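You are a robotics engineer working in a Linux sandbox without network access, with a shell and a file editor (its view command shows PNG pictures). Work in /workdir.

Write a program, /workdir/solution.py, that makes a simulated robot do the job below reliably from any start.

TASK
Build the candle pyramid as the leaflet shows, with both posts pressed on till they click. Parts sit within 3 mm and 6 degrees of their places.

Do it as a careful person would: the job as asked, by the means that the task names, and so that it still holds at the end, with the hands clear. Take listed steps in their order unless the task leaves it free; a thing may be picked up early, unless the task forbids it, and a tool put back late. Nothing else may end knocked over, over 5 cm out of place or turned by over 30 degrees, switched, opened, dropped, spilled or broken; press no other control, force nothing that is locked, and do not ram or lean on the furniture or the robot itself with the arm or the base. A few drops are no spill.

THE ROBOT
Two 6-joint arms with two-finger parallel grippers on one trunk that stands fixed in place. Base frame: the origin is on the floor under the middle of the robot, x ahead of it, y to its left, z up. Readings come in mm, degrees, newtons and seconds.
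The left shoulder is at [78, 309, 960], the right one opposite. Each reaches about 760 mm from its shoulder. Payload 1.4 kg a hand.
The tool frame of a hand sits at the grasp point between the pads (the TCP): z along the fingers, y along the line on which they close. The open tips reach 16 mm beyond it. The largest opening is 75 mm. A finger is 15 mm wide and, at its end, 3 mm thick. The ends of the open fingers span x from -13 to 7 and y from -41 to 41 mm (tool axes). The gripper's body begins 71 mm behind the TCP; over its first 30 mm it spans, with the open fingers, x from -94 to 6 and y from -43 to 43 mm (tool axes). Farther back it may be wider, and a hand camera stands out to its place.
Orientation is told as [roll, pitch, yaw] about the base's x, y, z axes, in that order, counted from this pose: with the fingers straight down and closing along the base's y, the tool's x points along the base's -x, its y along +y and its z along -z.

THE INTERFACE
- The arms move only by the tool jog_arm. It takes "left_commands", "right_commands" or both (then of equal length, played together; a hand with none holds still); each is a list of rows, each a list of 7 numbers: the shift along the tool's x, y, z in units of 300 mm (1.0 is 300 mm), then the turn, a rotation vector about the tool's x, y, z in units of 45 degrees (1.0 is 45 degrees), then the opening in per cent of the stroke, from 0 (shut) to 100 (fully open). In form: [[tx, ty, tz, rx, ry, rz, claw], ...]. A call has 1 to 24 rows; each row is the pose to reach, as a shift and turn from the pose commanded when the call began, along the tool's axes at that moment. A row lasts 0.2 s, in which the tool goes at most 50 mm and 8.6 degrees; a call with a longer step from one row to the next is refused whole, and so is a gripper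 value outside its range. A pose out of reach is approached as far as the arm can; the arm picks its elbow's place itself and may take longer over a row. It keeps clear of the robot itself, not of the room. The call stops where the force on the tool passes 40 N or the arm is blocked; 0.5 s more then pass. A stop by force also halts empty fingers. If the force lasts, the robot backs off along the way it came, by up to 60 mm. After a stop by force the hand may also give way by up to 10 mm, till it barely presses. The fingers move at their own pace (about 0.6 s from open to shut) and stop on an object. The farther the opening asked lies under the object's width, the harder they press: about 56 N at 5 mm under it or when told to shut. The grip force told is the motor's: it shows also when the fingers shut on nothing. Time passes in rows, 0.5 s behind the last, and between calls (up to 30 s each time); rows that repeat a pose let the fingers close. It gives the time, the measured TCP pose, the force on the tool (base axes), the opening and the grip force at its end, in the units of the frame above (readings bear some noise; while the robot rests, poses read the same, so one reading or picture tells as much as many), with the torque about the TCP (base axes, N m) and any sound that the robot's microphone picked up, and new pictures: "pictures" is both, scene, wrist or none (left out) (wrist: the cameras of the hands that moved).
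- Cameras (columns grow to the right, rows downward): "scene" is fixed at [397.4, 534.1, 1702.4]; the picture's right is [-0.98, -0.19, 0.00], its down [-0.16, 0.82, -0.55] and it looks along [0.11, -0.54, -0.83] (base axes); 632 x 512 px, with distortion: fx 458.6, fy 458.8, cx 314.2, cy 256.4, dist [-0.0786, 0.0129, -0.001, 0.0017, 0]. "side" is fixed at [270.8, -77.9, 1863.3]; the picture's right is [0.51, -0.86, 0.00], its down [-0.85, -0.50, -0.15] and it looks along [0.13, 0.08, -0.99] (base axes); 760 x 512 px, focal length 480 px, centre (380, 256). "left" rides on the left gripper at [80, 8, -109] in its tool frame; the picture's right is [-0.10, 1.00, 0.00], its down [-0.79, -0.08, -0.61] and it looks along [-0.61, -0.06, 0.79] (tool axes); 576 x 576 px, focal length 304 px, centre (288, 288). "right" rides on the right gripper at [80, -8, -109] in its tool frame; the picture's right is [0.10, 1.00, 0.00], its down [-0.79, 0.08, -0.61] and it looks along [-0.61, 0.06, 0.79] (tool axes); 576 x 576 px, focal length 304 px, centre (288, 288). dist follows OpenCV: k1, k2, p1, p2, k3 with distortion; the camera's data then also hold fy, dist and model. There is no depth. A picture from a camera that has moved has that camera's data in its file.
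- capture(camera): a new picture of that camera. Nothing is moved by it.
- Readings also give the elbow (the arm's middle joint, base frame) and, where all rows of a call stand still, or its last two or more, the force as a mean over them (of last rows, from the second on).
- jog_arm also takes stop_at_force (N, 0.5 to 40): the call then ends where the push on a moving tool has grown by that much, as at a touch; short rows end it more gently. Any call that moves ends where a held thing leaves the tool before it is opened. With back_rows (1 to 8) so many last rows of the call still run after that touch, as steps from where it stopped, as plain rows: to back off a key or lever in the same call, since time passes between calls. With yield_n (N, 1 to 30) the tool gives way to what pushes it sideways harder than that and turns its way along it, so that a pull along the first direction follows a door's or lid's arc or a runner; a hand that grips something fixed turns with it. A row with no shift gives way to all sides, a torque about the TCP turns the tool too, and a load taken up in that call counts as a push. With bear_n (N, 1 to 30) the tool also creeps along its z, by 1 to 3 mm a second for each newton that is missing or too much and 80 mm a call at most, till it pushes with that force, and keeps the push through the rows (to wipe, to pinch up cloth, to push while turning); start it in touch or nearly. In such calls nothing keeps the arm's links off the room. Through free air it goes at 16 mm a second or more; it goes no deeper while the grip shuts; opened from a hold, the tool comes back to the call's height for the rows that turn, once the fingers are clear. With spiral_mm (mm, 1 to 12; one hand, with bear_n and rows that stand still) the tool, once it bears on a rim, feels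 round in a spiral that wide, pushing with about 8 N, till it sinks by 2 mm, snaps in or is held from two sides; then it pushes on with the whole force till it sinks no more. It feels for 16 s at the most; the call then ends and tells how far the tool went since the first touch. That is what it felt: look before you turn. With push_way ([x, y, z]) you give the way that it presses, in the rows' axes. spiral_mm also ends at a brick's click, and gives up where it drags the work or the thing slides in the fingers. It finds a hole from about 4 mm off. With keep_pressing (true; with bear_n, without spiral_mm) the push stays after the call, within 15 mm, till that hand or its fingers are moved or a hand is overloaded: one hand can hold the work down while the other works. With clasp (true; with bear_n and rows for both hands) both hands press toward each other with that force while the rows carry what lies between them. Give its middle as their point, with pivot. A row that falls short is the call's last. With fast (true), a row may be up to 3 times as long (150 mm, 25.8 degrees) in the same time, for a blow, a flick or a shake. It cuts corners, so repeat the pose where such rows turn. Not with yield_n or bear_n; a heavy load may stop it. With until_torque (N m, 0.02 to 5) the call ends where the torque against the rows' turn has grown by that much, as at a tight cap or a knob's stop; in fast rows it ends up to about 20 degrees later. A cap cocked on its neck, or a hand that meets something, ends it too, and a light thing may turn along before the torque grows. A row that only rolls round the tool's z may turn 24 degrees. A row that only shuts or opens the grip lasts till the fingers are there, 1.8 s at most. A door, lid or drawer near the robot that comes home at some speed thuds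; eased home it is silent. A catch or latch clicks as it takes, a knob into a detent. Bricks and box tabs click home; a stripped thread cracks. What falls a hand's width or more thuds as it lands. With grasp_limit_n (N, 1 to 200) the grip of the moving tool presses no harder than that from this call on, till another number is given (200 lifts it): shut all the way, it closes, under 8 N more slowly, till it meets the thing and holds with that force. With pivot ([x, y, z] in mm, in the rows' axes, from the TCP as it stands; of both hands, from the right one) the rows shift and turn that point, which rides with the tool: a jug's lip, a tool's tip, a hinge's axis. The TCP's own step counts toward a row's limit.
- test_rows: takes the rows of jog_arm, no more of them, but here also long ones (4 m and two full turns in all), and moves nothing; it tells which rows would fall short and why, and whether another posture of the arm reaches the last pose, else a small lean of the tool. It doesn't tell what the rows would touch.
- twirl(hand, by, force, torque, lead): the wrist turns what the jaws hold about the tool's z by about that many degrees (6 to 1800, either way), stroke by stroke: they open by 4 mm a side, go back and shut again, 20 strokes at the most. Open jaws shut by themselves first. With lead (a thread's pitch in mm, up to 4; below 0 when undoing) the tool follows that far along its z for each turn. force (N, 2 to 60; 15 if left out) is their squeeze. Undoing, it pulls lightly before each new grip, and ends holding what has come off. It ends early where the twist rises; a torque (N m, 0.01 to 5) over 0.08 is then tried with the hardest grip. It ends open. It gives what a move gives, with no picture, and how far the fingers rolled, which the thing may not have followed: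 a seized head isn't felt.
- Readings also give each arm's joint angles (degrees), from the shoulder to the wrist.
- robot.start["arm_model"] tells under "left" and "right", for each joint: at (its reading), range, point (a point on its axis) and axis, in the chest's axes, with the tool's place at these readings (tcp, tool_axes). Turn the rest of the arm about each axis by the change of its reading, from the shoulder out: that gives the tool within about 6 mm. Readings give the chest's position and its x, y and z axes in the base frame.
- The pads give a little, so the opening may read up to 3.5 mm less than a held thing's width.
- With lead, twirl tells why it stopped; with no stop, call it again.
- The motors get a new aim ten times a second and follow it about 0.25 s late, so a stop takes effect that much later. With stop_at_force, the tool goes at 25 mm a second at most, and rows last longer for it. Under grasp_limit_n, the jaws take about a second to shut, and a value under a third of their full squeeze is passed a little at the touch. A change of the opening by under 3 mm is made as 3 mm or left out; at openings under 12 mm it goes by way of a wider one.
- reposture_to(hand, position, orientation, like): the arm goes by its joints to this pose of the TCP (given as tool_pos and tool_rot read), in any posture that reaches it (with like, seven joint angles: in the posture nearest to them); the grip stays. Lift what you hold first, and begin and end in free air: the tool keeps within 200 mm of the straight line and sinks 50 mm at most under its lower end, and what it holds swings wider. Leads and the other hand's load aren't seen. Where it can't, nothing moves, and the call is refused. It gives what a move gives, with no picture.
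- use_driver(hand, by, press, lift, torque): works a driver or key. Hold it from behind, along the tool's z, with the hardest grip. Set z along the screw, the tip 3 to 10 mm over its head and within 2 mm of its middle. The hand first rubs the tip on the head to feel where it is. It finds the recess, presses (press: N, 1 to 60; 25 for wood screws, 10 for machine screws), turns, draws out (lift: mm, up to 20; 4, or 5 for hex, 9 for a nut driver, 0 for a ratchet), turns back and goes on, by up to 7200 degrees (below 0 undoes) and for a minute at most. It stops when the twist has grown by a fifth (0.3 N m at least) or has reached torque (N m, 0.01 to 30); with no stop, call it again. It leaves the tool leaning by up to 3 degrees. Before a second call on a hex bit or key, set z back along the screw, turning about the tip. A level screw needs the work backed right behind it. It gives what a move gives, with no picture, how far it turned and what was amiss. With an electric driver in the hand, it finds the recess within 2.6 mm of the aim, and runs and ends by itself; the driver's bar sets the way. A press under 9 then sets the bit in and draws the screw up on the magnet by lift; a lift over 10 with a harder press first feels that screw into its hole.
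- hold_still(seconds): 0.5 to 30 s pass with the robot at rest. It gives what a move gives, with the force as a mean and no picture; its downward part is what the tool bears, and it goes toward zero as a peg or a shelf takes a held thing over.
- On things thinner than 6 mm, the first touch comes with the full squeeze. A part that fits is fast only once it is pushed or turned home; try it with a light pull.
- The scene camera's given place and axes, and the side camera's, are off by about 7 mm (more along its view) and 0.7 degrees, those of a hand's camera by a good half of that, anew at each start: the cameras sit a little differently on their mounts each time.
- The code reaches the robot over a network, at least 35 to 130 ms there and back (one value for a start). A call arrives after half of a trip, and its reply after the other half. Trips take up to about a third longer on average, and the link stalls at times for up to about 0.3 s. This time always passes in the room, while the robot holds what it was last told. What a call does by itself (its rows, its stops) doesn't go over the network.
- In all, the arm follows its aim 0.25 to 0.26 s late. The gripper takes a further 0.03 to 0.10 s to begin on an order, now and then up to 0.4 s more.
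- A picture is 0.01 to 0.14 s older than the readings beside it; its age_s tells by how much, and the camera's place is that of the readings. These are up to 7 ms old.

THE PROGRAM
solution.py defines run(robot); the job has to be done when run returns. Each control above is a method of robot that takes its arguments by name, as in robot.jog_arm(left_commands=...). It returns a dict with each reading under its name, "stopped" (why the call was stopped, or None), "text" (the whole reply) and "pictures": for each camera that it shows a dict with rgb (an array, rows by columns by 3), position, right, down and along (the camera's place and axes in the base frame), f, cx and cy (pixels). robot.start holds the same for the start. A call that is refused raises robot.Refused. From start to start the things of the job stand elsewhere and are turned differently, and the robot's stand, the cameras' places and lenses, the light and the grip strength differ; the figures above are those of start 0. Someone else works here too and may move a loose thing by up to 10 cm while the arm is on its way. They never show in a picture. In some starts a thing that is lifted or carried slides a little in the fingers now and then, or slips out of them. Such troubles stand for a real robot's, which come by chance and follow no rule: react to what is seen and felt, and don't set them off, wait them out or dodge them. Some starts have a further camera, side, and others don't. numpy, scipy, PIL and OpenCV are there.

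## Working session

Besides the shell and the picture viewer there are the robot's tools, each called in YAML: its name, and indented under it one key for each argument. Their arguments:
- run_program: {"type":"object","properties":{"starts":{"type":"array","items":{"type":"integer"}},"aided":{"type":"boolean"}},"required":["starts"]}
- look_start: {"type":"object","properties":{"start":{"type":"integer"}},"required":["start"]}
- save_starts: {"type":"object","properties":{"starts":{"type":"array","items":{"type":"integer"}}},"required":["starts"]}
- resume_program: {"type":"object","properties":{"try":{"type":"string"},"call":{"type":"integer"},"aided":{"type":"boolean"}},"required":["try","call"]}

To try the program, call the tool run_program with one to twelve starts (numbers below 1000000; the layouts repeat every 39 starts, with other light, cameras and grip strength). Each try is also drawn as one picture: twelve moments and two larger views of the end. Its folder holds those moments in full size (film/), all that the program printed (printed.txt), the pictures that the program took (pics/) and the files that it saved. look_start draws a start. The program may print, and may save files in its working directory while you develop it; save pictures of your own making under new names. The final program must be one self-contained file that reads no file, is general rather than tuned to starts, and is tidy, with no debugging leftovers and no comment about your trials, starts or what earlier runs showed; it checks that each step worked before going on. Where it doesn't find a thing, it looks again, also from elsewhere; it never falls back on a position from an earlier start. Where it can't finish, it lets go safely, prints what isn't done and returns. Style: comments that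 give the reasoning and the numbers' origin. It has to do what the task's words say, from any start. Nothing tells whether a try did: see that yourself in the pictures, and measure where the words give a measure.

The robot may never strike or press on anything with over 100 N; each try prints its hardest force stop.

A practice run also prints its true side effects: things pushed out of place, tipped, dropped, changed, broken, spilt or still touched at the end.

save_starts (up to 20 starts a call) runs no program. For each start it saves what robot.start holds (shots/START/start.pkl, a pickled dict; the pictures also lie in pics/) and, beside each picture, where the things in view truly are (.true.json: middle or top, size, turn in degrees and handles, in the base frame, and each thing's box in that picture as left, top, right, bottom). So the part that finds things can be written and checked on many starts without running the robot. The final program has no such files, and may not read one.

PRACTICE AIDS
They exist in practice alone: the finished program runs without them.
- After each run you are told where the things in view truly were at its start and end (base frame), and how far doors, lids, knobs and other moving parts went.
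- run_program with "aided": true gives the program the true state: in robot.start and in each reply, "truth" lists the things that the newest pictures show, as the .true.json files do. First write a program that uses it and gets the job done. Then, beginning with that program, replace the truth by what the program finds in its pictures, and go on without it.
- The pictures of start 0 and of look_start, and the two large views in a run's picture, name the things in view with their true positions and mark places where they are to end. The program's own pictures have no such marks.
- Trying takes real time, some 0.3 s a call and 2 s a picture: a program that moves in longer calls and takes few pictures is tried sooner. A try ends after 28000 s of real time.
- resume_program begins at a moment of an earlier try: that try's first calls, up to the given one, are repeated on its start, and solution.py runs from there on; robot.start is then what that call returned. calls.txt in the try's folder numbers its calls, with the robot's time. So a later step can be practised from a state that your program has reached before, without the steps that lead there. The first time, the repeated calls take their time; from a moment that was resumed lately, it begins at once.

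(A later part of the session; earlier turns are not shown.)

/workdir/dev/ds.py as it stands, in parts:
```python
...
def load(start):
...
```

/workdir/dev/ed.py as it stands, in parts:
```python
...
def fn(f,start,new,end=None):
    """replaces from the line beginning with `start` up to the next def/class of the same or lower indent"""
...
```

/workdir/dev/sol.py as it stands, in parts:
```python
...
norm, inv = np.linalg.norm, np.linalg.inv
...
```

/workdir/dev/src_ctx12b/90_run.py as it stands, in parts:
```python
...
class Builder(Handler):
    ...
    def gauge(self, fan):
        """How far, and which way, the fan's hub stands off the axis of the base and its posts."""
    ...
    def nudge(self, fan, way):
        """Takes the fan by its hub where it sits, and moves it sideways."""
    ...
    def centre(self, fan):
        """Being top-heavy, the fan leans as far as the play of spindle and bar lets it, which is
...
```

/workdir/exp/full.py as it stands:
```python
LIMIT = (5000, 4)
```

View /workdir/runs/042_start403/film.png

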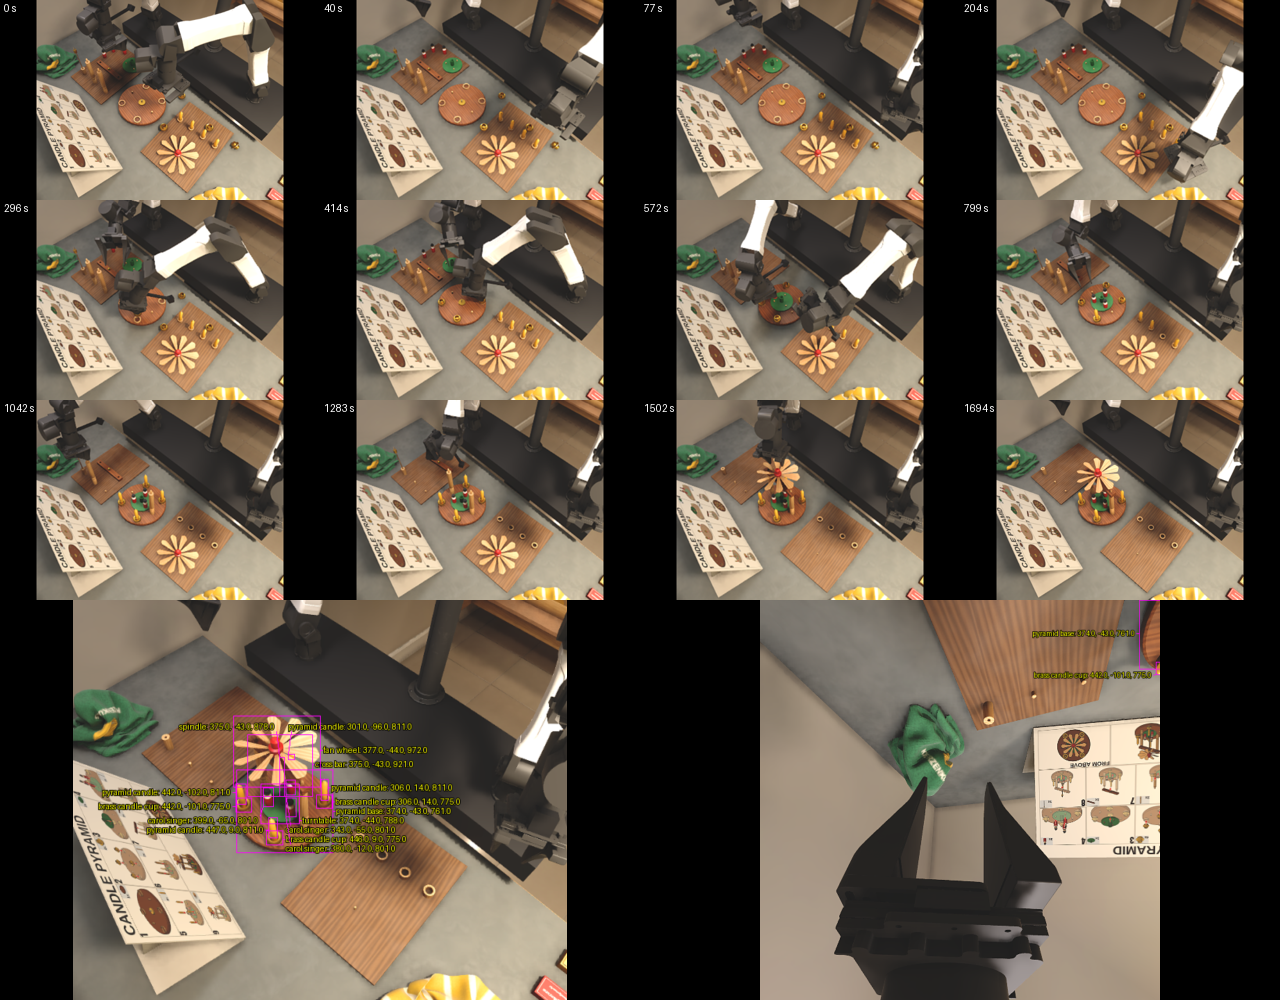

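```bash
cd /workdir/runs/042_start391; ls; head -5 calls.txt; cat printed.txt; ls pics | sed -n 9,12p; cat pics/$(ls pics | grep json | sed -n 9p) | head -c 500; echo; cd ..; python - <<'EOF'
import glob,json,os,numpy as np
for s in (391,412,428):
    d=f'/workdir/runs/042_start{s}';F=sorted(glob.glob(d+'/pics/*.json'),key=lambda f:int(os.path.basename(f).split('_')[0]))
    F=[f for f in F if f.endswith(('left.json','right.json'))];P=np.array([json.load(open(f))['position'] for f in F]);N=[int(os.path.basename(f).split('_')[0]) for f in F];S=[f.endswith('left.json') for f in F]
    print(s,[N[i] for i in range(len(F)-9) if all(S[i:i+7]) and not S[i-1] or i>5 and all(S[i:i+8]) and not S[i+9] and S[i+8]])
EOF
```

```text
calls.txt
film
film.png
pics
printed.txt
solution.py
1 2.6 s jog_arm
2 3.4 s reposture_to
3 4.2 s reposture_to
4 8.4 s jog_arm
5 8.4 s capture
Looking again, as the candle has swung in the fingers.
Looking again, as the pyramid is not where it was.
Looking again, as the pyramid is not where it was.
The fan's hub stands 2.2 mm off the pyramid's axis.
The candle pyramid is built.
006_left.json
006_left.png
008_left.json
008_left.png
{"position": [266.9, 201.7, 1083.7], "right": [0.3534, 0.9352, 0.0192], "down": [0.6177, -0.2488, 0.7462], "along": [0.7026, -0.2518, -0.6655], "f": 303.6, "cx": 288.0, "cy": 288.0, "age_s": 0.08}
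391 [6, 778, 786]
412 [6, 443, 454]
428 [6, 75, 452]
```

```bash
cd /workdir/dev; cat > /tmp/e.py <<'EOF'
from ed import *
fn('90_run.py','    def centre(','''    def centre(self, fan):
        """Being top-heavy, the fan leans as far as the play of spindle and bar lets it, which is
        1.5 to 3 mm, by how they come to rest. The task allows 3 mm, and gauge() may be 0.8 mm off.
        Till it is surely within that, it is tipped over to the other side to settle anew."""
        offset = self.gauge(fan)
        for _ in range(8):
            if norm(offset) > 3 - 0.8:
                self.nudge(fan, -1.7 * offset)
                offset = self.gauge(fan)
        print(f"The fan's hub stands {norm(offset):.1f} mm off the pyramid's axis.")
''')
EOF
PYTHONPATH=. python /tmp/e.py; cd ..; python dev/build.py dev exp/full.py
```

```text
2153 lines
```

run_program:
  starts: [391,412,428,393,394,400,405,407,415,417]
  aided: true

```text
start 391: the program ran to its end; ended at 1793 s after 977 calls; force stops 0; side effects: none; picture: runs/043_start391/film.png
truly, at the start (base frame, mm): pyramid base middle [341.0, 52.0, 761.0], turned 179.0 degrees; brass candle cup middle [297.0, 437.0, 762.0], turned 73.0 degrees; pyramid candle middle [345.0, 415.0, 786.0], turned -90.0 degrees; brass candle cup middle [227.0, 427.0, 756.0], turned 161.0 degrees; pyramid candle middle [345.0, 355.0, 786.0], turned -90.0 degrees; brass candle cup middle [257.0, 301.0, 762.0], turned -144.0 degrees; pyramid candle middle [345.0, 295.0, 786.0], turned -90.0 degrees; brass candle cup middle [275.0, 235.0, 762.0], turned -90.0 degrees; pyramid candle middle [345.0, 235.0, 786.0], turned -90.0 degrees; turntable middle [248.0, -215.0, 769.0], turned -6.0 degrees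; carol singer middle [462.0, -321.0, 775.0], turned 121.0 degrees; carol singer middle [409.0, -357.0, 749.0], turned -1.0 degrees; carol singer middle [416.0, -272.0, 775.0], turned 116.0 degrees; cross bar middle [544.0, -162.0, 758.0], turned 91.0 degrees; spindle middle [500.0, -286.0, 839.0], turned -90.0 degrees; fan wheel middle [470.0, 325.0, 768.0], turned -90.0 degrees
truly, at the end (base frame, mm): pyramid base middle [341.0, 52.0, 761.0], turned 179.0 degrees; brass candle cup middle [285.0, -17.0, 775.0], turned -48.0 degrees; pyramid candle middle [398.0, 121.0, 811.0], turned -143.0 degrees; brass candle cup middle [398.0, 121.0, 775.0], turned -117.0 degrees; pyramid candle middle [396.0, -19.0, 811.0], turned -141.0 degrees; brass candle cup middle [288.0, 124.0, 775.0], turned 127.0 degrees; pyramid candle middle [286.0, -17.0, 811.0], turned -133.0 degrees; brass candle cup middle [395.0, -19.0, 775.0], turned -82.0 degrees; pyramid candle middle [288.0, 124.0, 811.0], turned -147.0 degrees; turntable middle [341.0, 52.0, 788.0], turned -4.0 degrees; carol singer middle [315.0, 71.0, 801.0], turned -44.0 degrees; carol singer middle [371.0, 67.0, 801.0], turned 140.0 degrees; carol singer middle [339.0, 20.0, 801.0], turned -158.0 degrees; cross bar middle [341.0, 52.0, 921.0], turned -1.0 degrees; spindle middle [341.0, 52.0, 878.0], turned -38.0 degrees; fan wheel middle [340.0, 52.0, 972.0], turned -132.0 degrees
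Looking again, as the cup is not where it was.
Looking again, as the cup has swung in the fingers.
The fan's hub stands 1.2 mm off the pyramid's axis.
The candle pyramid is built.
977 JUDGE worst 1.4 2 turned post unseen
calls 978 pics 305 real 3098 cpu 281

start 412: the program ran to its end; ended at 1405 s after 770 calls; force stops 0; side effects: none; picture: runs/043_start412/film.png
truly, at the start (base frame, mm): pyramid base middle [510.0, -40.0, 761.0], turned -90.0 degrees; brass candle cup middle [375.0, 315.0, 762.0], turned -90.0 degrees; pyramid candle middle [445.0, 315.0, 786.0], turned -90.0 degrees; brass candle cup middle [375.0, 255.0, 762.0], turned -90.0 degrees; pyramid candle middle [445.0, 255.0, 786.0], turned -90.0 degrees; brass candle cup middle [555.0, 91.0, 756.0], turned -31.0 degrees; pyramid candle middle [445.0, 195.0, 786.0], turned -90.0 degrees; brass candle cup middle [350.0, 1.0, 753.0], turned -95.0 degrees; pyramid candle middle [445.0, 135.0, 786.0], turned -90.0 degrees; turntable middle [402.0, -247.0, 769.0], turned -90.0 degrees; carol singer middle [416.0, -438.0, 766.0], turned 81.0 degrees; carol singer middle [529.0, -157.0, 762.0], turned -147.0 degrees; carol singer middle [467.0, -379.0, 775.0], turned -159.0 degrees; cross bar middle [505.0, -305.0, 758.0], turned -90.0 degrees; spindle middle [600.0, -386.0, 839.0], turned -90.0 degrees; fan wheel middle [570.0, 225.0, 768.0], turned -90.0 degrees
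truly, at the end (base frame, mm): pyramid base middle [510.0, -40.0, 761.0], turned -90.0 degrees; brass candle cup middle [440.0, -95.0, 775.0], turned -141.0 degrees; pyramid candle middle [441.0, -95.0, 811.0], turned -141.0 degrees; brass candle cup middle [440.0, 15.0, 775.0], turned -116.0 degrees; pyramid candle middle [440.0, 15.0, 811.0], turned -116.0 degrees; brass candle cup middle [580.0, 15.0, 775.0], turned 4.0 degrees; pyramid candle middle [580.0, -96.0, 811.0], turned -121.0 degrees; brass candle cup middle [580.0, -95.0, 775.0], turned -127.0 degrees; pyramid candle middle [580.0, 14.0, 811.0], turned -106.0 degrees; turntable middle [510.0, -40.0, 788.0], turned -76.0 degrees; carol singer middle [479.0, -48.0, 801.0], turned 115.0 degrees; carol singer middle [533.0, -63.0, 801.0], turned 78.0 degrees; carol singer middle [519.0, -8.0, 801.0], turned -95.0 degrees; cross bar middle [509.0, -40.0, 921.0], turned -90.0 degrees; spindle middle [509.0, -40.0, 878.0], turned -37.0 degrees; fan wheel middle [508.0, -41.0, 972.0], turned -114.0 degrees
The fan's hub stands 2.2 mm off the pyramid's axis.
The candle pyramid is built.
770 JUDGE worst 2.2 2 turned post unseen
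calls 771 pics 221 real 2501 cpu 230

start 428: the program ran to its end; ended at 1621 s after 874 calls; force stops 0; side effects: none; picture: runs/043_start428/film.png
truly, at the start (base frame, mm): pyramid base middle [482.0, -85.0, 761.0], turned 3.0 degrees; brass candle cup middle [422.0, 269.0, 762.0], turned -178.0 degrees; pyramid candle middle [459.0, 266.0, 786.0], turned -91.0 degrees; brass candle cup middle [321.0, 226.0, 755.0], turned -125.0 degrees; pyramid candle middle [458.0, 206.0, 786.0], turned -91.0 degrees; brass candle cup middle [387.0, 148.0, 762.0], turned -91.0 degrees; pyramid candle middle [457.0, 146.0, 786.0], turned -91.0 degrees; brass candle cup middle [361.0, 69.0, 762.0], turned -128.0 degrees; pyramid candle middle [456.0, 86.0, 786.0], turned -91.0 degrees; turntable middle [373.0, -305.0, 769.0], turned -11.0 degrees; carol singer middle [491.0, -237.0, 775.0], turned 70.0 degrees; carol singer middle [467.0, -421.0, 775.0], turned 4.0 degrees; carol singer middle [468.0, -287.0, 775.0], turned 123.0 degrees; cross bar middle [506.0, -353.0, 758.0], turned -91.0 degrees; spindle middle [600.0, -437.0, 839.0], turned -91.0 degrees; fan wheel middle [656.0, 233.0, 768.0], turned -3.0 degrees
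truly, at the end (base frame, mm): pyramid base middle [579.0, -97.0, 761.0], turned 4.0 degrees; brass candle cup middle [520.0, -31.0, 775.0], turned 156.0 degrees; pyramid candle middle [520.0, -31.0, 811.0], turned -127.0 degrees; brass candle cup middle [638.0, -164.0, 775.0], turned -174.0 degrees; pyramid candle middle [530.0, -171.0, 811.0], turned -153.0 degrees; brass candle cup middle [529.0, -171.0, 775.0], turned -178.0 degrees; pyramid candle middle [638.0, -164.0, 811.0], turned -129.0 degrees; brass candle cup middle [630.0, -24.0, 775.0], turned -151.0 degrees; pyramid candle middle [630.0, -24.0, 811.0], turned -123.0 degrees; turntable middle [579.0, -97.0, 788.0], turned -1.0 degrees; carol singer middle [579.0, -131.0, 801.0], turned 124.0 degrees; carol singer middle [551.0, -80.0, 801.0], turned -6.0 degrees; carol singer middle [608.0, -81.0, 801.0], turned 148.0 degrees; cross bar middle [579.0, -97.0, 921.0], turned 4.0 degrees; spindle middle [579.0, -97.0, 878.0], turned -55.0 degrees; fan wheel middle [578.0, -96.0, 972.0], turned -3.0 degrees
Looking again, as the pyramid is not where it was.
The fan's hub stands 1.6 mm off the pyramid's axis.
The candle pyramid is built.
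874 JUDGE worst 1.4 2 turned post unseen
calls 875 pics 249 real 2816 cpu 196

start 393: the program ran to its end; ended at 1897 s after 1014 calls; force stops 0; side effects: none; picture: runs/043_start393/film.png
truly, at the start (base frame, mm): pyramid base middle [437.0, 15.0, 761.0], turned -96.0 degrees; brass candle cup middle [268.0, 408.0, 753.0], turned -165.0 degrees; pyramid candle middle [345.0, 365.0, 786.0], turned -90.0 degrees; brass candle cup middle [225.0, 328.0, 756.0], turned -129.0 degrees; pyramid candle middle [345.0, 305.0, 786.0], turned -90.0 degrees; brass candle cup middle [275.0, 245.0, 762.0], turned -90.0 degrees; pyramid candle middle [345.0, 245.0, 786.0], turned -90.0 degrees; brass candle cup middle [256.0, 160.0, 762.0], turned 150.0 degrees; pyramid candle middle [345.0, 185.0, 786.0], turned -90.0 degrees; turntable middle [278.0, -233.0, 769.0], turned 153.0 degrees; carol singer middle [537.0, -406.0, 759.0], turned 10.0 degrees; carol singer middle [335.0, -328.0, 775.0], turned -153.0 degrees; carol singer middle [446.0, -346.0, 775.0], turned 134.0 degrees; cross bar middle [405.0, -255.0, 758.0], turned -90.0 degrees; spindle middle [500.0, -336.0, 839.0], turned -90.0 degrees; fan wheel middle [470.0, 275.0, 768.0], turned -90.0 degrees
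truly, at the end (base frame, mm): pyramid base middle [437.0, 15.0, 761.0], turned -96.0 degrees; brass candle cup middle [372.0, 77.0, 775.0], turned 130.0 degrees; pyramid candle middle [372.0, 77.0, 811.0], turned -138.0 degrees; brass candle cup middle [512.0, 63.0, 775.0], turned 42.0 degrees; pyramid candle middle [512.0, 63.0, 811.0], turned -126.0 degrees; brass candle cup middle [361.0, -32.0, 775.0], turned -78.0 degrees; pyramid candle middle [361.0, -32.0, 811.0], turned -128.0 degrees; brass candle cup middle [501.0, -47.0, 775.0], turned 113.0 degrees; pyramid candle middle [501.0, -47.0, 811.0], turned -122.0 degrees; turntable middle [436.0, 15.0, 788.0], turned 147.0 degrees; carol singer middle [454.0, 43.0, 801.0], turned 137.0 degrees; carol singer middle [452.0, -14.0, 801.0], turned 176.0 degrees; carol singer middle [403.0, 17.0, 801.0], turned 5.0 degrees; cross bar middle [437.0, 15.0, 921.0], turned -96.0 degrees; spindle middle [438.0, 15.0, 878.0], turned -47.0 degrees; fan wheel middle [439.0, 15.0, 972.0], turned -134.0 degrees
The fan's hub stands 2.3 mm off the pyramid's axis.
The candle pyramid is built.
1014 JUDGE worst 2.0 2 turned post unseen
calls 1015 pics 285 real 4330 cpu 216

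start 394: the program ran to its end; ended at 1770 s after 865 calls; force stops 0; side effects: py yoke is still touched; picture: runs/043_start394/film.png
truly, at the start (base frame, mm): pyramid base middle [460.0, -90.0, 761.0], turned -90.0 degrees; brass candle cup middle [475.0, 203.0, 762.0], turned 13.0 degrees; pyramid candle middle [402.0, 258.0, 786.0], turned -90.0 degrees; brass candle cup middle [332.0, 198.0, 762.0], turned -90.0 degrees; pyramid candle middle [402.0, 198.0, 786.0], turned -90.0 degrees; brass candle cup middle [312.0, -57.0, 753.0], turned -21.0 degrees; pyramid candle middle [402.0, 138.0, 786.0], turned -90.0 degrees; brass candle cup middle [457.0, 59.0, 762.0], turned -48.0 degrees; pyramid candle middle [402.0, 78.0, 786.0], turned -90.0 degrees; turntable middle [352.0, -297.0, 769.0], turned -90.0 degrees; carol singer middle [414.0, -419.0, 775.0], turned 170.0 degrees; carol singer middle [280.0, -469.0, 766.0], turned -130.0 degrees; carol singer middle [385.0, -523.0, 749.0], turned 179.0 degrees; cross bar middle [471.0, -309.0, 758.0], turned -92.0 degrees; spindle middle [550.0, -436.0, 839.0], turned -90.0 degrees; fan wheel middle [601.0, 226.0, 768.0], turned -176.0 degrees
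truly, at the end (base frame, mm): pyramid base middle [460.0, -90.0, 761.0], turned -90.0 degrees; brass candle cup middle [390.0, -145.0, 775.0], turned -35.0 degrees; pyramid candle middle [389.0, -145.0, 811.0], turned -135.0 degrees; brass candle cup middle [390.0, -35.0, 775.0], turned -127.0 degrees; pyramid candle middle [390.0, -35.0, 811.0], turned -122.0 degrees; brass candle cup middle [530.0, -35.0, 775.0], turned -45.0 degrees; pyramid candle middle [530.0, -145.0, 811.0], turned -126.0 degrees; brass candle cup middle [530.0, -145.0, 775.0], turned -102.0 degrees; pyramid candle middle [530.0, -35.0, 811.0], turned -99.0 degrees; turntable middle [460.0, -90.0, 788.0], turned -66.0 degrees; carol singer middle [463.0, -58.0, 801.0], turned -103.0 degrees; carol singer middle [429.0, -104.0, 801.0], turned -55.0 degrees; carol singer middle [486.0, -110.0, 801.0], turned -44.0 degrees; cross bar middle [442.0, -177.0, 994.0], turned -100.0 degrees; spindle middle [550.0, -436.0, 839.0], turned -90.0 degrees; fan wheel middle [600.0, 226.0, 768.0], turned -177.0 degrees
Looking again, as the right arm stopped: out of reach.
Looking again, as setting an array element with a sequence. The requested array has an inhomogeneous shape after 2 dimensions. The detected shape was (9, 2) + inhomogeneous part..
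Looking again, as setting an array element with a sequence. The requested array has an inhomogeneous shape after 2 dimensions. The detected shape was (9, 2) + inhomogeneous part..
Looking again, as setting an array element with a sequence. The requested array has an inhomogeneous shape after 2 dimensions. The detected shape was (9, 2) + inhomogeneous part..
Looking again, as setting an array element with a sequence. The requested array has an inhomogeneous shape after 2 dimensions. The detected shape was (9, 2) + inhomogeneous part..
ution.py", line 2113, in run
    try: _run(r)
         ~~~~^^^
  File "solution.py", line 2057, in run
    builder.build()
    ~~~~~~~~~~~~~^^
  File "solution.py", line 2018, in build
    checkpoint(self, seat)
    ~~~~~~~~~~^^^^^^^^^^^^
  File "solution.py", line 2151, in checkpoint
    if late: raise TimeoutError('dev limit')
             ^^^^^^^^^^^^^^^^^^^^^^^^^^^^^^^
TimeoutError: dev limit

865 JUDGE worst 1.1 2 turned post unseen; BAD cross bar off 115 tilt 12; BAD spindle off 360 tilt 1; BAD fan wheel off 401 tilt 0
calls 866 pics 270 real 3168 cpu 294

start 400: the program ran to its end; ended at 1612 s after 867 calls; force stops 0; side effects: none; picture: runs/043_start400/film.png
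truly, at the start (base frame, mm): pyramid base middle [423.0, -41.0, 761.0], turned -96.0 degrees; brass candle cup middle [347.0, 366.0, 756.0], turned -180.0 degrees; pyramid candle middle [445.0, 315.0, 786.0], turned -90.0 degrees; brass candle cup middle [532.0, 344.0, 762.0], turned 58.0 degrees; pyramid candle middle [445.0, 255.0, 786.0], turned -90.0 degrees; brass candle cup middle [307.0, 196.0, 755.0], turned -87.0 degrees; pyramid candle middle [445.0, 195.0, 786.0], turned -90.0 degrees; brass candle cup middle [395.0, 115.0, 762.0], turned 105.0 degrees; pyramid candle middle [445.0, 135.0, 786.0], turned -90.0 degrees; turntable middle [336.0, -317.0, 769.0], turned 179.0 degrees; carol singer middle [558.0, -188.0, 775.0], turned -147.0 degrees; carol singer middle [501.0, -394.0, 775.0], turned -116.0 degrees; carol singer middle [435.0, -244.0, 775.0], turned 31.0 degrees; cross bar middle [481.0, -258.0, 758.0], turned -89.0 degrees; spindle middle [600.0, -386.0, 839.0], turned -90.0 degrees; fan wheel middle [570.0, 225.0, 768.0], turned -90.0 degrees
truly, at the end (base frame, mm): pyramid base middle [423.0, -41.0, 761.0], turned -96.0 degrees; brass candle cup middle [499.0, 7.0, 775.0], turned 66.0 degrees; pyramid candle middle [359.0, 21.0, 811.0], turned -135.0 degrees; brass candle cup middle [359.0, 21.0, 775.0], turned -1.0 degrees; pyramid candle middle [348.0, -88.0, 811.0], turned -136.0 degrees; brass candle cup middle [348.0, -88.0, 775.0], turned 129.0 degrees; pyramid candle middle [499.0, 7.0, 811.0], turned -110.0 degrees; brass candle cup middle [487.0, -103.0, 775.0], turned 85.0 degrees; pyramid candle middle [487.0, -103.0, 811.0], turned -111.0 degrees; turntable middle [423.0, -41.0, 788.0], turned -131.0 degrees; carol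 singer middle [398.0, -19.0, 801.0], turned -146.0 degrees; carol singer middle [417.0, -73.0, 801.0], turned -24.0 degrees; carol singer middle [454.0, -30.0, 801.0], turned 54.0 degrees; cross bar middle [424.0, -40.0, 921.0], turned -96.0 degrees; spindle middle [424.0, -41.0, 878.0], turned -39.0 degrees; fan wheel middle [425.0, -40.0, 972.0], turned -122.0 degrees
Looking again, as the cup is not where it was.
The fan's hub stands 1.8 mm off the pyramid's axis.
The candle pyramid is built.
867 JUDGE worst 2.2 2 turned post unseen
calls 868 pics 259 real 2797 cpu 271

start 405: the program ran to its end; ended at 1671 s after 817 calls; force stops 0; side effects: none; picture: runs/043_start405/film.png
truly, at the start (base frame, mm): pyramid base middle [397.0, 72.0, 761.0], turned 178.0 degrees; brass candle cup middle [510.0, 478.0, 755.0], turned 172.0 degrees; pyramid candle middle [395.0, 415.0, 786.0], turned -90.0 degrees; brass candle cup middle [307.0, 355.0, 762.0], turned -13.0 degrees; pyramid candle middle [395.0, 355.0, 786.0], turned -90.0 degrees; brass candle cup middle [325.0, 295.0, 762.0], turned -90.0 degrees; pyramid candle middle [395.0, 295.0, 786.0], turned -90.0 degrees; brass candle cup middle [340.0, 227.0, 762.0], turned 51.0 degrees; pyramid candle middle [395.0, 235.0, 786.0], turned -90.0 degrees; turntable middle [332.0, -148.0, 769.0], turned -88.0 degrees; carol singer middle [310.0, -279.0, 775.0], turned -140.0 degrees; carol singer middle [422.0, -372.0, 749.0], turned -2.0 degrees; carol singer middle [346.0, -319.0, 775.0], turned -47.0 degrees; cross bar middle [437.0, -203.0, 758.0], turned -88.0 degrees; spindle middle [535.0, -282.0, 839.0], turned -88.0 degrees; fan wheel middle [520.0, 325.0, 768.0], turned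 -90.0 degrees
truly, at the end (base frame, mm): pyramid base middle [397.0, 72.0, 761.0], turned 178.0 degrees; brass candle cup middle [454.0, 140.0, 775.0], turned 105.0 degrees; pyramid candle middle [454.0, 140.0, 811.0], turned -129.0 degrees; brass candle cup middle [344.0, 144.0, 775.0], turned -58.0 degrees; pyramid candle middle [449.0, 0.0, 811.0], turned -138.0 degrees; brass candle cup middle [450.0, 0.0, 775.0], turned -127.0 degrees; pyramid candle middle [344.0, 144.0, 811.0], turned -62.0 degrees; brass candle cup middle [339.0, 4.0, 775.0], turned -6.0 degrees; pyramid candle middle [373.0, 125.0, 769.0], turned -68.0 degrees; turntable middle [397.0, 71.0, 788.0], turned -71.0 degrees; carol singer middle [366.0, 61.0, 801.0], turned -144.0 degrees; carol singer middle [422.0, 50.0, 801.0], turned 126.0 degrees; carol singer middle [403.0, 104.0, 801.0], turned 24.0 degrees; cross bar middle [437.0, -203.0, 758.0], turned -88.0 degrees; spindle middle [535.0, -282.0, 839.0], turned -88.0 degrees; fan wheel middle [520.0, 325.0, 768.0], turned -90.0 degrees
Looking again, as the cup has swung in the fingers.
Looking again, as the candle is not in its seat.
Looking again, as the left arm's goal is blocked.
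Looking again, as the left arm's goal is blocked.
Looking again, as no arm can bring a candle to its place.
ution.py", line 2113, in run
    try: _run(r)
         ~~~~^^^
  File "solution.py", line 2057, in run
    builder.build()
    ~~~~~~~~~~~~~^^
  File "solution.py", line 2018, in build
    checkpoint(self, seat)
    ~~~~~~~~~~^^^^^^^^^^^^
  File "solution.py", line 2151, in checkpoint
    if late: raise TimeoutError('dev limit')
             ^^^^^^^^^^^^^^^^^^^^^^^^^^^^^^^
TimeoutError: dev limit

817 JUDGE worst 1.0 BAD pyramid candle off 55 tilt 90; 2 turned post unseen; BAD cross bar off 322 tilt 0; BAD spindle off 382 tilt 1; BAD fan wheel o
calls 818 pics 261 real 2941 cpu 324

start 407: the program ran to its end; ended at 1635 s after 902 calls; force stops 0; side effects: none; picture: runs/043_start407/film.png
truly, at the start (base frame, mm): pyramid base middle [431.0, 113.0, 761.0], turned 7.0 degrees; brass candle cup middle [269.0, 486.0, 762.0], turned 17.0 degrees; pyramid candle middle [345.0, 465.0, 786.0], turned -90.0 degrees; brass candle cup middle [226.0, 416.0, 757.0], turned 61.0 degrees; pyramid candle middle [345.0, 405.0, 786.0], turned -90.0 degrees; brass candle cup middle [291.0, 350.0, 762.0], turned 24.0 degrees; pyramid candle middle [345.0, 345.0, 786.0], turned -90.0 degrees; brass candle cup middle [275.0, 285.0, 762.0], turned -90.0 degrees; pyramid candle middle [345.0, 285.0, 786.0], turned -90.0 degrees; turntable middle [302.0, -97.0, 769.0], turned -90.0 degrees; carol singer middle [370.0, -215.0, 775.0], turned -34.0 degrees; carol singer middle [325.0, -263.0, 775.0], turned -149.0 degrees; carol singer middle [314.0, -199.0, 775.0], turned -141.0 degrees; cross bar middle [427.0, -164.0, 758.0], turned -93.0 degrees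; spindle middle [500.0, -236.0, 839.0], turned -90.0 degrees; fan wheel middle [470.0, 375.0, 768.0], turned -90.0 degrees
truly, at the end (base frame, mm): pyramid base middle [431.0, 113.0, 761.0], turned 7.0 degrees; brass candle cup middle [476.0, 189.0, 775.0], turned -45.0 degrees; pyramid candle middle [368.0, 177.0, 811.0], turned -151.0 degrees; brass candle cup middle [494.0, 50.0, 775.0], turned -88.0 degrees; pyramid candle middle [385.0, 37.0, 811.0], turned -143.0 degrees; brass candle cup middle [368.0, 176.0, 775.0], turned -76.0 degrees; pyramid candle middle [494.0, 50.0, 811.0], turned -120.0 degrees; brass candle cup middle [385.0, 37.0, 775.0], turned -129.0 degrees; pyramid candle middle [476.0, 190.0, 811.0], turned -103.0 degrees; turntable middle [431.0, 114.0, 788.0], turned -86.0 degrees; carol singer middle [445.0, 144.0, 801.0], turned 3.0 degrees; carol singer middle [398.0, 111.0, 801.0], turned -162.0 degrees; carol singer middle [449.0, 86.0, 801.0], turned -120.0 degrees; cross bar middle [431.0, 113.0, 921.0], turned 7.0 degrees; spindle middle [432.0, 113.0, 878.0], turned -45.0 degrees; fan wheel middle [433.0, 113.0, 972.0], turned -125.0 degrees
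Looking again, as the turntable is not where it was.
The fan's hub stands 1.9 mm off the pyramid's axis.
The candle pyramid is built.
902 JUDGE worst 2.0 2 turned post unseen
calls 903 pics 268 real 2786 cpu 208

start 415: the program ran to its end; ended at 1991 s after 1073 calls; force stops 0; side effects: none; picture: runs/043_start415/film.png
truly, at the start (base frame, mm): pyramid base middle [386.0, 114.0, 761.0], turned -93.0 degrees; brass candle cup middle [195.0, 506.0, 756.0], turned 10.0 degrees; pyramid candle middle [292.0, 463.0, 786.0], turned -90.0 degrees; brass candle cup middle [293.0, 508.0, 753.0], turned 166.0 degrees; pyramid candle middle [292.0, 403.0, 786.0], turned -90.0 degrees; brass candle cup middle [205.0, 306.0, 762.0], turned 160.0 degrees; pyramid candle middle [292.0, 343.0, 786.0], turned -90.0 degrees; brass candle cup middle [228.0, 233.0, 756.0], turned 76.0 degrees; pyramid candle middle [292.0, 283.0, 786.0], turned -90.0 degrees; turntable middle [208.0, -99.0, 769.0], turned -62.0 degrees; carol singer middle [179.0, -250.0, 766.0], turned -29.0 degrees; carol singer middle [398.0, -229.0, 775.0], turned -102.0 degrees; carol singer middle [251.0, -235.0, 775.0], turned -132.0 degrees; cross bar middle [355.0, -155.0, 758.0], turned -90.0 degrees; spindle middle [450.0, -236.0, 839.0], turned -90.0 degrees; fan wheel middle [417.0, 373.0, 768.0], turned -90.0 degrees
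truly, at the end (base frame, mm): pyramid base middle [386.0, 114.0, 761.0], turned -93.0 degrees; brass candle cup middle [459.0, 165.0, 775.0], turned 129.0 degrees; pyramid candle middle [313.0, 64.0, 811.0], turned -141.0 degrees; brass candle cup middle [319.0, 174.0, 775.0], turned 112.0 degrees; pyramid candle middle [319.0, 174.0, 811.0], turned -140.0 degrees; brass candle cup middle [313.0, 64.0, 775.0], turned -15.0 degrees; pyramid candle middle [459.0, 165.0, 811.0], turned -122.0 degrees; brass candle cup middle [453.0, 55.0, 775.0], turned 131.0 degrees; pyramid candle middle [453.0, 55.0, 811.0], turned -118.0 degrees; turntable middle [386.0, 114.0, 788.0], turned -12.0 degrees; carol singer middle [379.0, 82.0, 801.0], turned 153.0 degrees; carol singer middle [362.0, 136.0, 801.0], turned 39.0 degrees; carol singer middle [417.0, 124.0, 801.0], turned -47.0 degrees; cross bar middle [386.0, 114.0, 921.0], turned -93.0 degrees; spindle middle [387.0, 113.0, 878.0], turned -39.0 degrees; fan wheel middle [388.0, 113.0, 972.0], turned -139.0 degrees
Looking again, as the fingers missed the cup.
Looking again, as the cup has swung in the fingers.
The fan's hub stands 2.2 mm off the pyramid's axis.
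The candle pyramid is built.
1073 JUDGE worst 2.2 2 turned post unseen
calls 1074 pics 337 real 3527 cpu 324

start 417: the program ran to its end; ended at 1584 s after 867 calls; force stops 0; side effects: none; picture: runs/043_start417/film.png
truly, at the start (base frame, mm): pyramid base middle [379.0, -9.0, 761.0], turned -89.0 degrees; brass candle cup middle [254.0, 380.0, 762.0], turned 177.0 degrees; pyramid candle middle [295.0, 365.0, 786.0], turned -90.0 degrees; brass candle cup middle [225.0, 305.0, 762.0], turned -90.0 degrees; pyramid candle middle [295.0, 305.0, 786.0], turned -90.0 degrees; brass candle cup middle [232.0, 219.0, 762.0], turned -115.0 degrees; pyramid candle middle [295.0, 245.0, 786.0], turned -90.0 degrees; brass candle cup middle [208.0, 54.0, 753.0], turned 42.0 degrees; pyramid candle middle [295.0, 185.0, 786.0], turned -90.0 degrees; turntable middle [252.0, -197.0, 769.0], turned -90.0 degrees; carol singer middle [235.0, -290.0, 775.0], turned 165.0 degrees; carol singer middle [190.0, -389.0, 766.0], turned 115.0 degrees; carol singer middle [326.0, -419.0, 749.0], turned 0.0 degrees; cross bar middle [385.0, -232.0, 758.0], turned 84.0 degrees; spindle middle [450.0, -336.0, 839.0], turned -90.0 degrees; fan wheel middle [420.0, 275.0, 768.0], turned -90.0 degrees
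truly, at the end (base frame, mm): pyramid base middle [379.0, -9.0, 761.0], turned -89.0 degrees; brass candle cup middle [310.0, -64.0, 775.0], turned 83.0 degrees; pyramid candle middle [448.0, 47.0, 811.0], turned -136.0 degrees; brass candle cup middle [309.0, 46.0, 775.0], turned -85.0 degrees; pyramid candle middle [310.0, -64.0, 811.0], turned -150.0 degrees; brass candle cup middle [448.0, 47.0, 775.0], turned -1.0 degrees; pyramid candle middle [309.0, 46.0, 811.0], turned -142.0 degrees; brass candle cup middle [449.0, -63.0, 775.0], turned -39.0 degrees; pyramid candle middle [449.0, -63.0, 811.0], turned -133.0 degrees; turntable middle [379.0, -9.0, 788.0], turned -102.0 degrees; carol singer middle [388.0, -40.0, 801.0], turned 112.0 degrees; carol singer middle [346.0, -2.0, 801.0], turned -83.0 degrees; carol singer middle [400.0, 16.0, 801.0], turned -13.0 degrees; cross bar middle [379.0, -8.0, 921.0], turned 91.0 degrees; spindle middle [379.0, -8.0, 878.0], turned -45.0 degrees; fan wheel middle [379.0, -6.0, 972.0], turned -133.0 degrees
Looking again, as the cup has swung in the fingers.
The fan's hub stands 2.2 mm off the pyramid's axis.
The candle pyramid is built.
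867 JUDGE worst 3.0 2 turned post unseen
calls 868 pics 255 real 2638 cpu 189
```

```bash
cd /workdir
awk '/== bar/{f=1} f' runs/043_start394/trace.txt | grep -vE "stock|sits" | head -24 | cut -c1-150; echo; grep -n HITCH runs/043_start405/trace.txt | head -3; n=$(grep -n "not in its seat" runs/043_start405/trace.txt | head -1 | cut -d: -f1); sed -n "$((n-30)),$((n+1))p" runs/043_start405/trace.txt | cut -c1-130
```

```text
622 == bar call 622
622 plan bar [467.7 -310.4 759.0] 0.43 1.30
622   right tilt 20.00 
629   locate [3.9 -0.0 -1.2] 0.60 757.80
632   locate [-0.1 -0.1 -0.3] 0.59 757.51
633   at [-2.8 -1.2 -1.3 -0.1 0.7 -0.2]
634   at [2.1 1.4 0.1 0.3 -0.4 -0.0]
636   width 23.80 24.00
643   load 0.65 [-0.8 -0.1 0.2 0.5 0.3 1.2] 1
643   track 0.67 0.67 [0.0 0.0 -0.0 -0.0 -0.1 -0.0]
643   look [-17.5 4.8 48.8 2.7 -0.0 -0.8]
647   load 0.70 [-0.1 0.1 -0.0 0.4 0.0 0.0] 1
647   track 0.66 0.68 [-0.0 0.1 -0.2 0.1 -0.2 0.0]
647   look [-7.5 1.0 44.3 1.6 -1.8 1.0]
650   load 0.71 [0.0 0.0 0.1 -0.0 0.1 -0.0] 1
650   track 0.66 0.71 [0.0 -0.1 0.2 -0.0 0.0 -0.0]
650   look [-3.1 0.9 34.1 0.8 -1.5 0.5]
651   mouth [2.3 1.3 3.5 -0.1 -1.4 0.1]
652   sunk [2.9 1.9 -1.9 -0.4 -1.0 0.1]
655 HITCH the right arm stopped: out of reach
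689   turn 0.00 5.03
689   track 0.62
697   turn 0 1.58
697   track 0.68

42:123 HITCH the cup has swung in the fingers
342:595 HITCH the candle is not in its seat
372:658 HITCH the left arm's goal is blocked
545 plan candle [394.5 234.5 789.1] 0.63 0.01
545   left tilt 8.00 
551   locate [-1.7 0.5 -1.0] 0.42 788.15
554   locate [0.7 -1.1 0.3] 0.44 788.40
555   at [-2.9 -0.6 1.1 0.6 1.2 1.1]
556   at [1.2 0.3 0.0 0.8 0.2 1.1]
558   width 13.20 14
565   load 0.54 [1.2 0.2 0.1 -0.5 2.8 -0.1] 4
565   track 0.66 0.56 [0.0 0.1 -0.0 0.0 -0.0 0.0]
565   look [-1.6 -5.4 38.2 -0.9 1.4 0.5]
569   load 0.61 [-1.0 -0.1 5.8 0.0 -0.6 0.0] 4
569   track 0.64 0.62 [0.1 -0.1 0.0 -0.0 -0.1 -0.0]
569   look [-0.0 -6.6 23.1 -2.4 -1.3 0.1]
572   load 0.59 [0.8 0.0 3.8 0.1 -1.6 0.0] 4
572   track 0.65 0.59 [-0.2 0.1 -0.1 0.2 0.2 -0.0]
572   look [0.3 -3.5 14.8 -2.0 -2.1 0.0]
573   mouth [-0.1 0.7 1.2 -1.0 -2.0 -0.1]
574   sunk [-3.1 1.9 -2.4 -0.7 -1.2 -0.1]
575   again [-2.0 0.7 -3.5 -0.6 -1.0 -0.1]
576   again [-1.8 1.2 -3.7 -0.3 -0.7 -0.0]
577   again [-2.2 0.9 -4.0 -0.3 -0.6 -0.1]
578   again [-2.0 1.0 -4.3 -0.2 -0.3 -0.0]
579   relaxed [-3.0 2.2 -2.7 -0.1 -0.1 -0.0]
581   load 0.62 [-0.4 -0.2 0.3 0.1 0.8 0.0] 1
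581   track 0.62 0.57 [-0.5 0.2 -1.1 0.5 0.7 -0.0]
581   look [-4.1 2.1 9.2 0.7 1.4 -0.2]
586   track 0.63
586   sits candle [3.5 4.0 10.4] 3.57 0.26 136
595   track 0.59
595   sits candle [6.2 4.9 9.7] 6.00 0.21 136
595 HITCH the candle is not in its seat
638   turn 0.00 4.73
```

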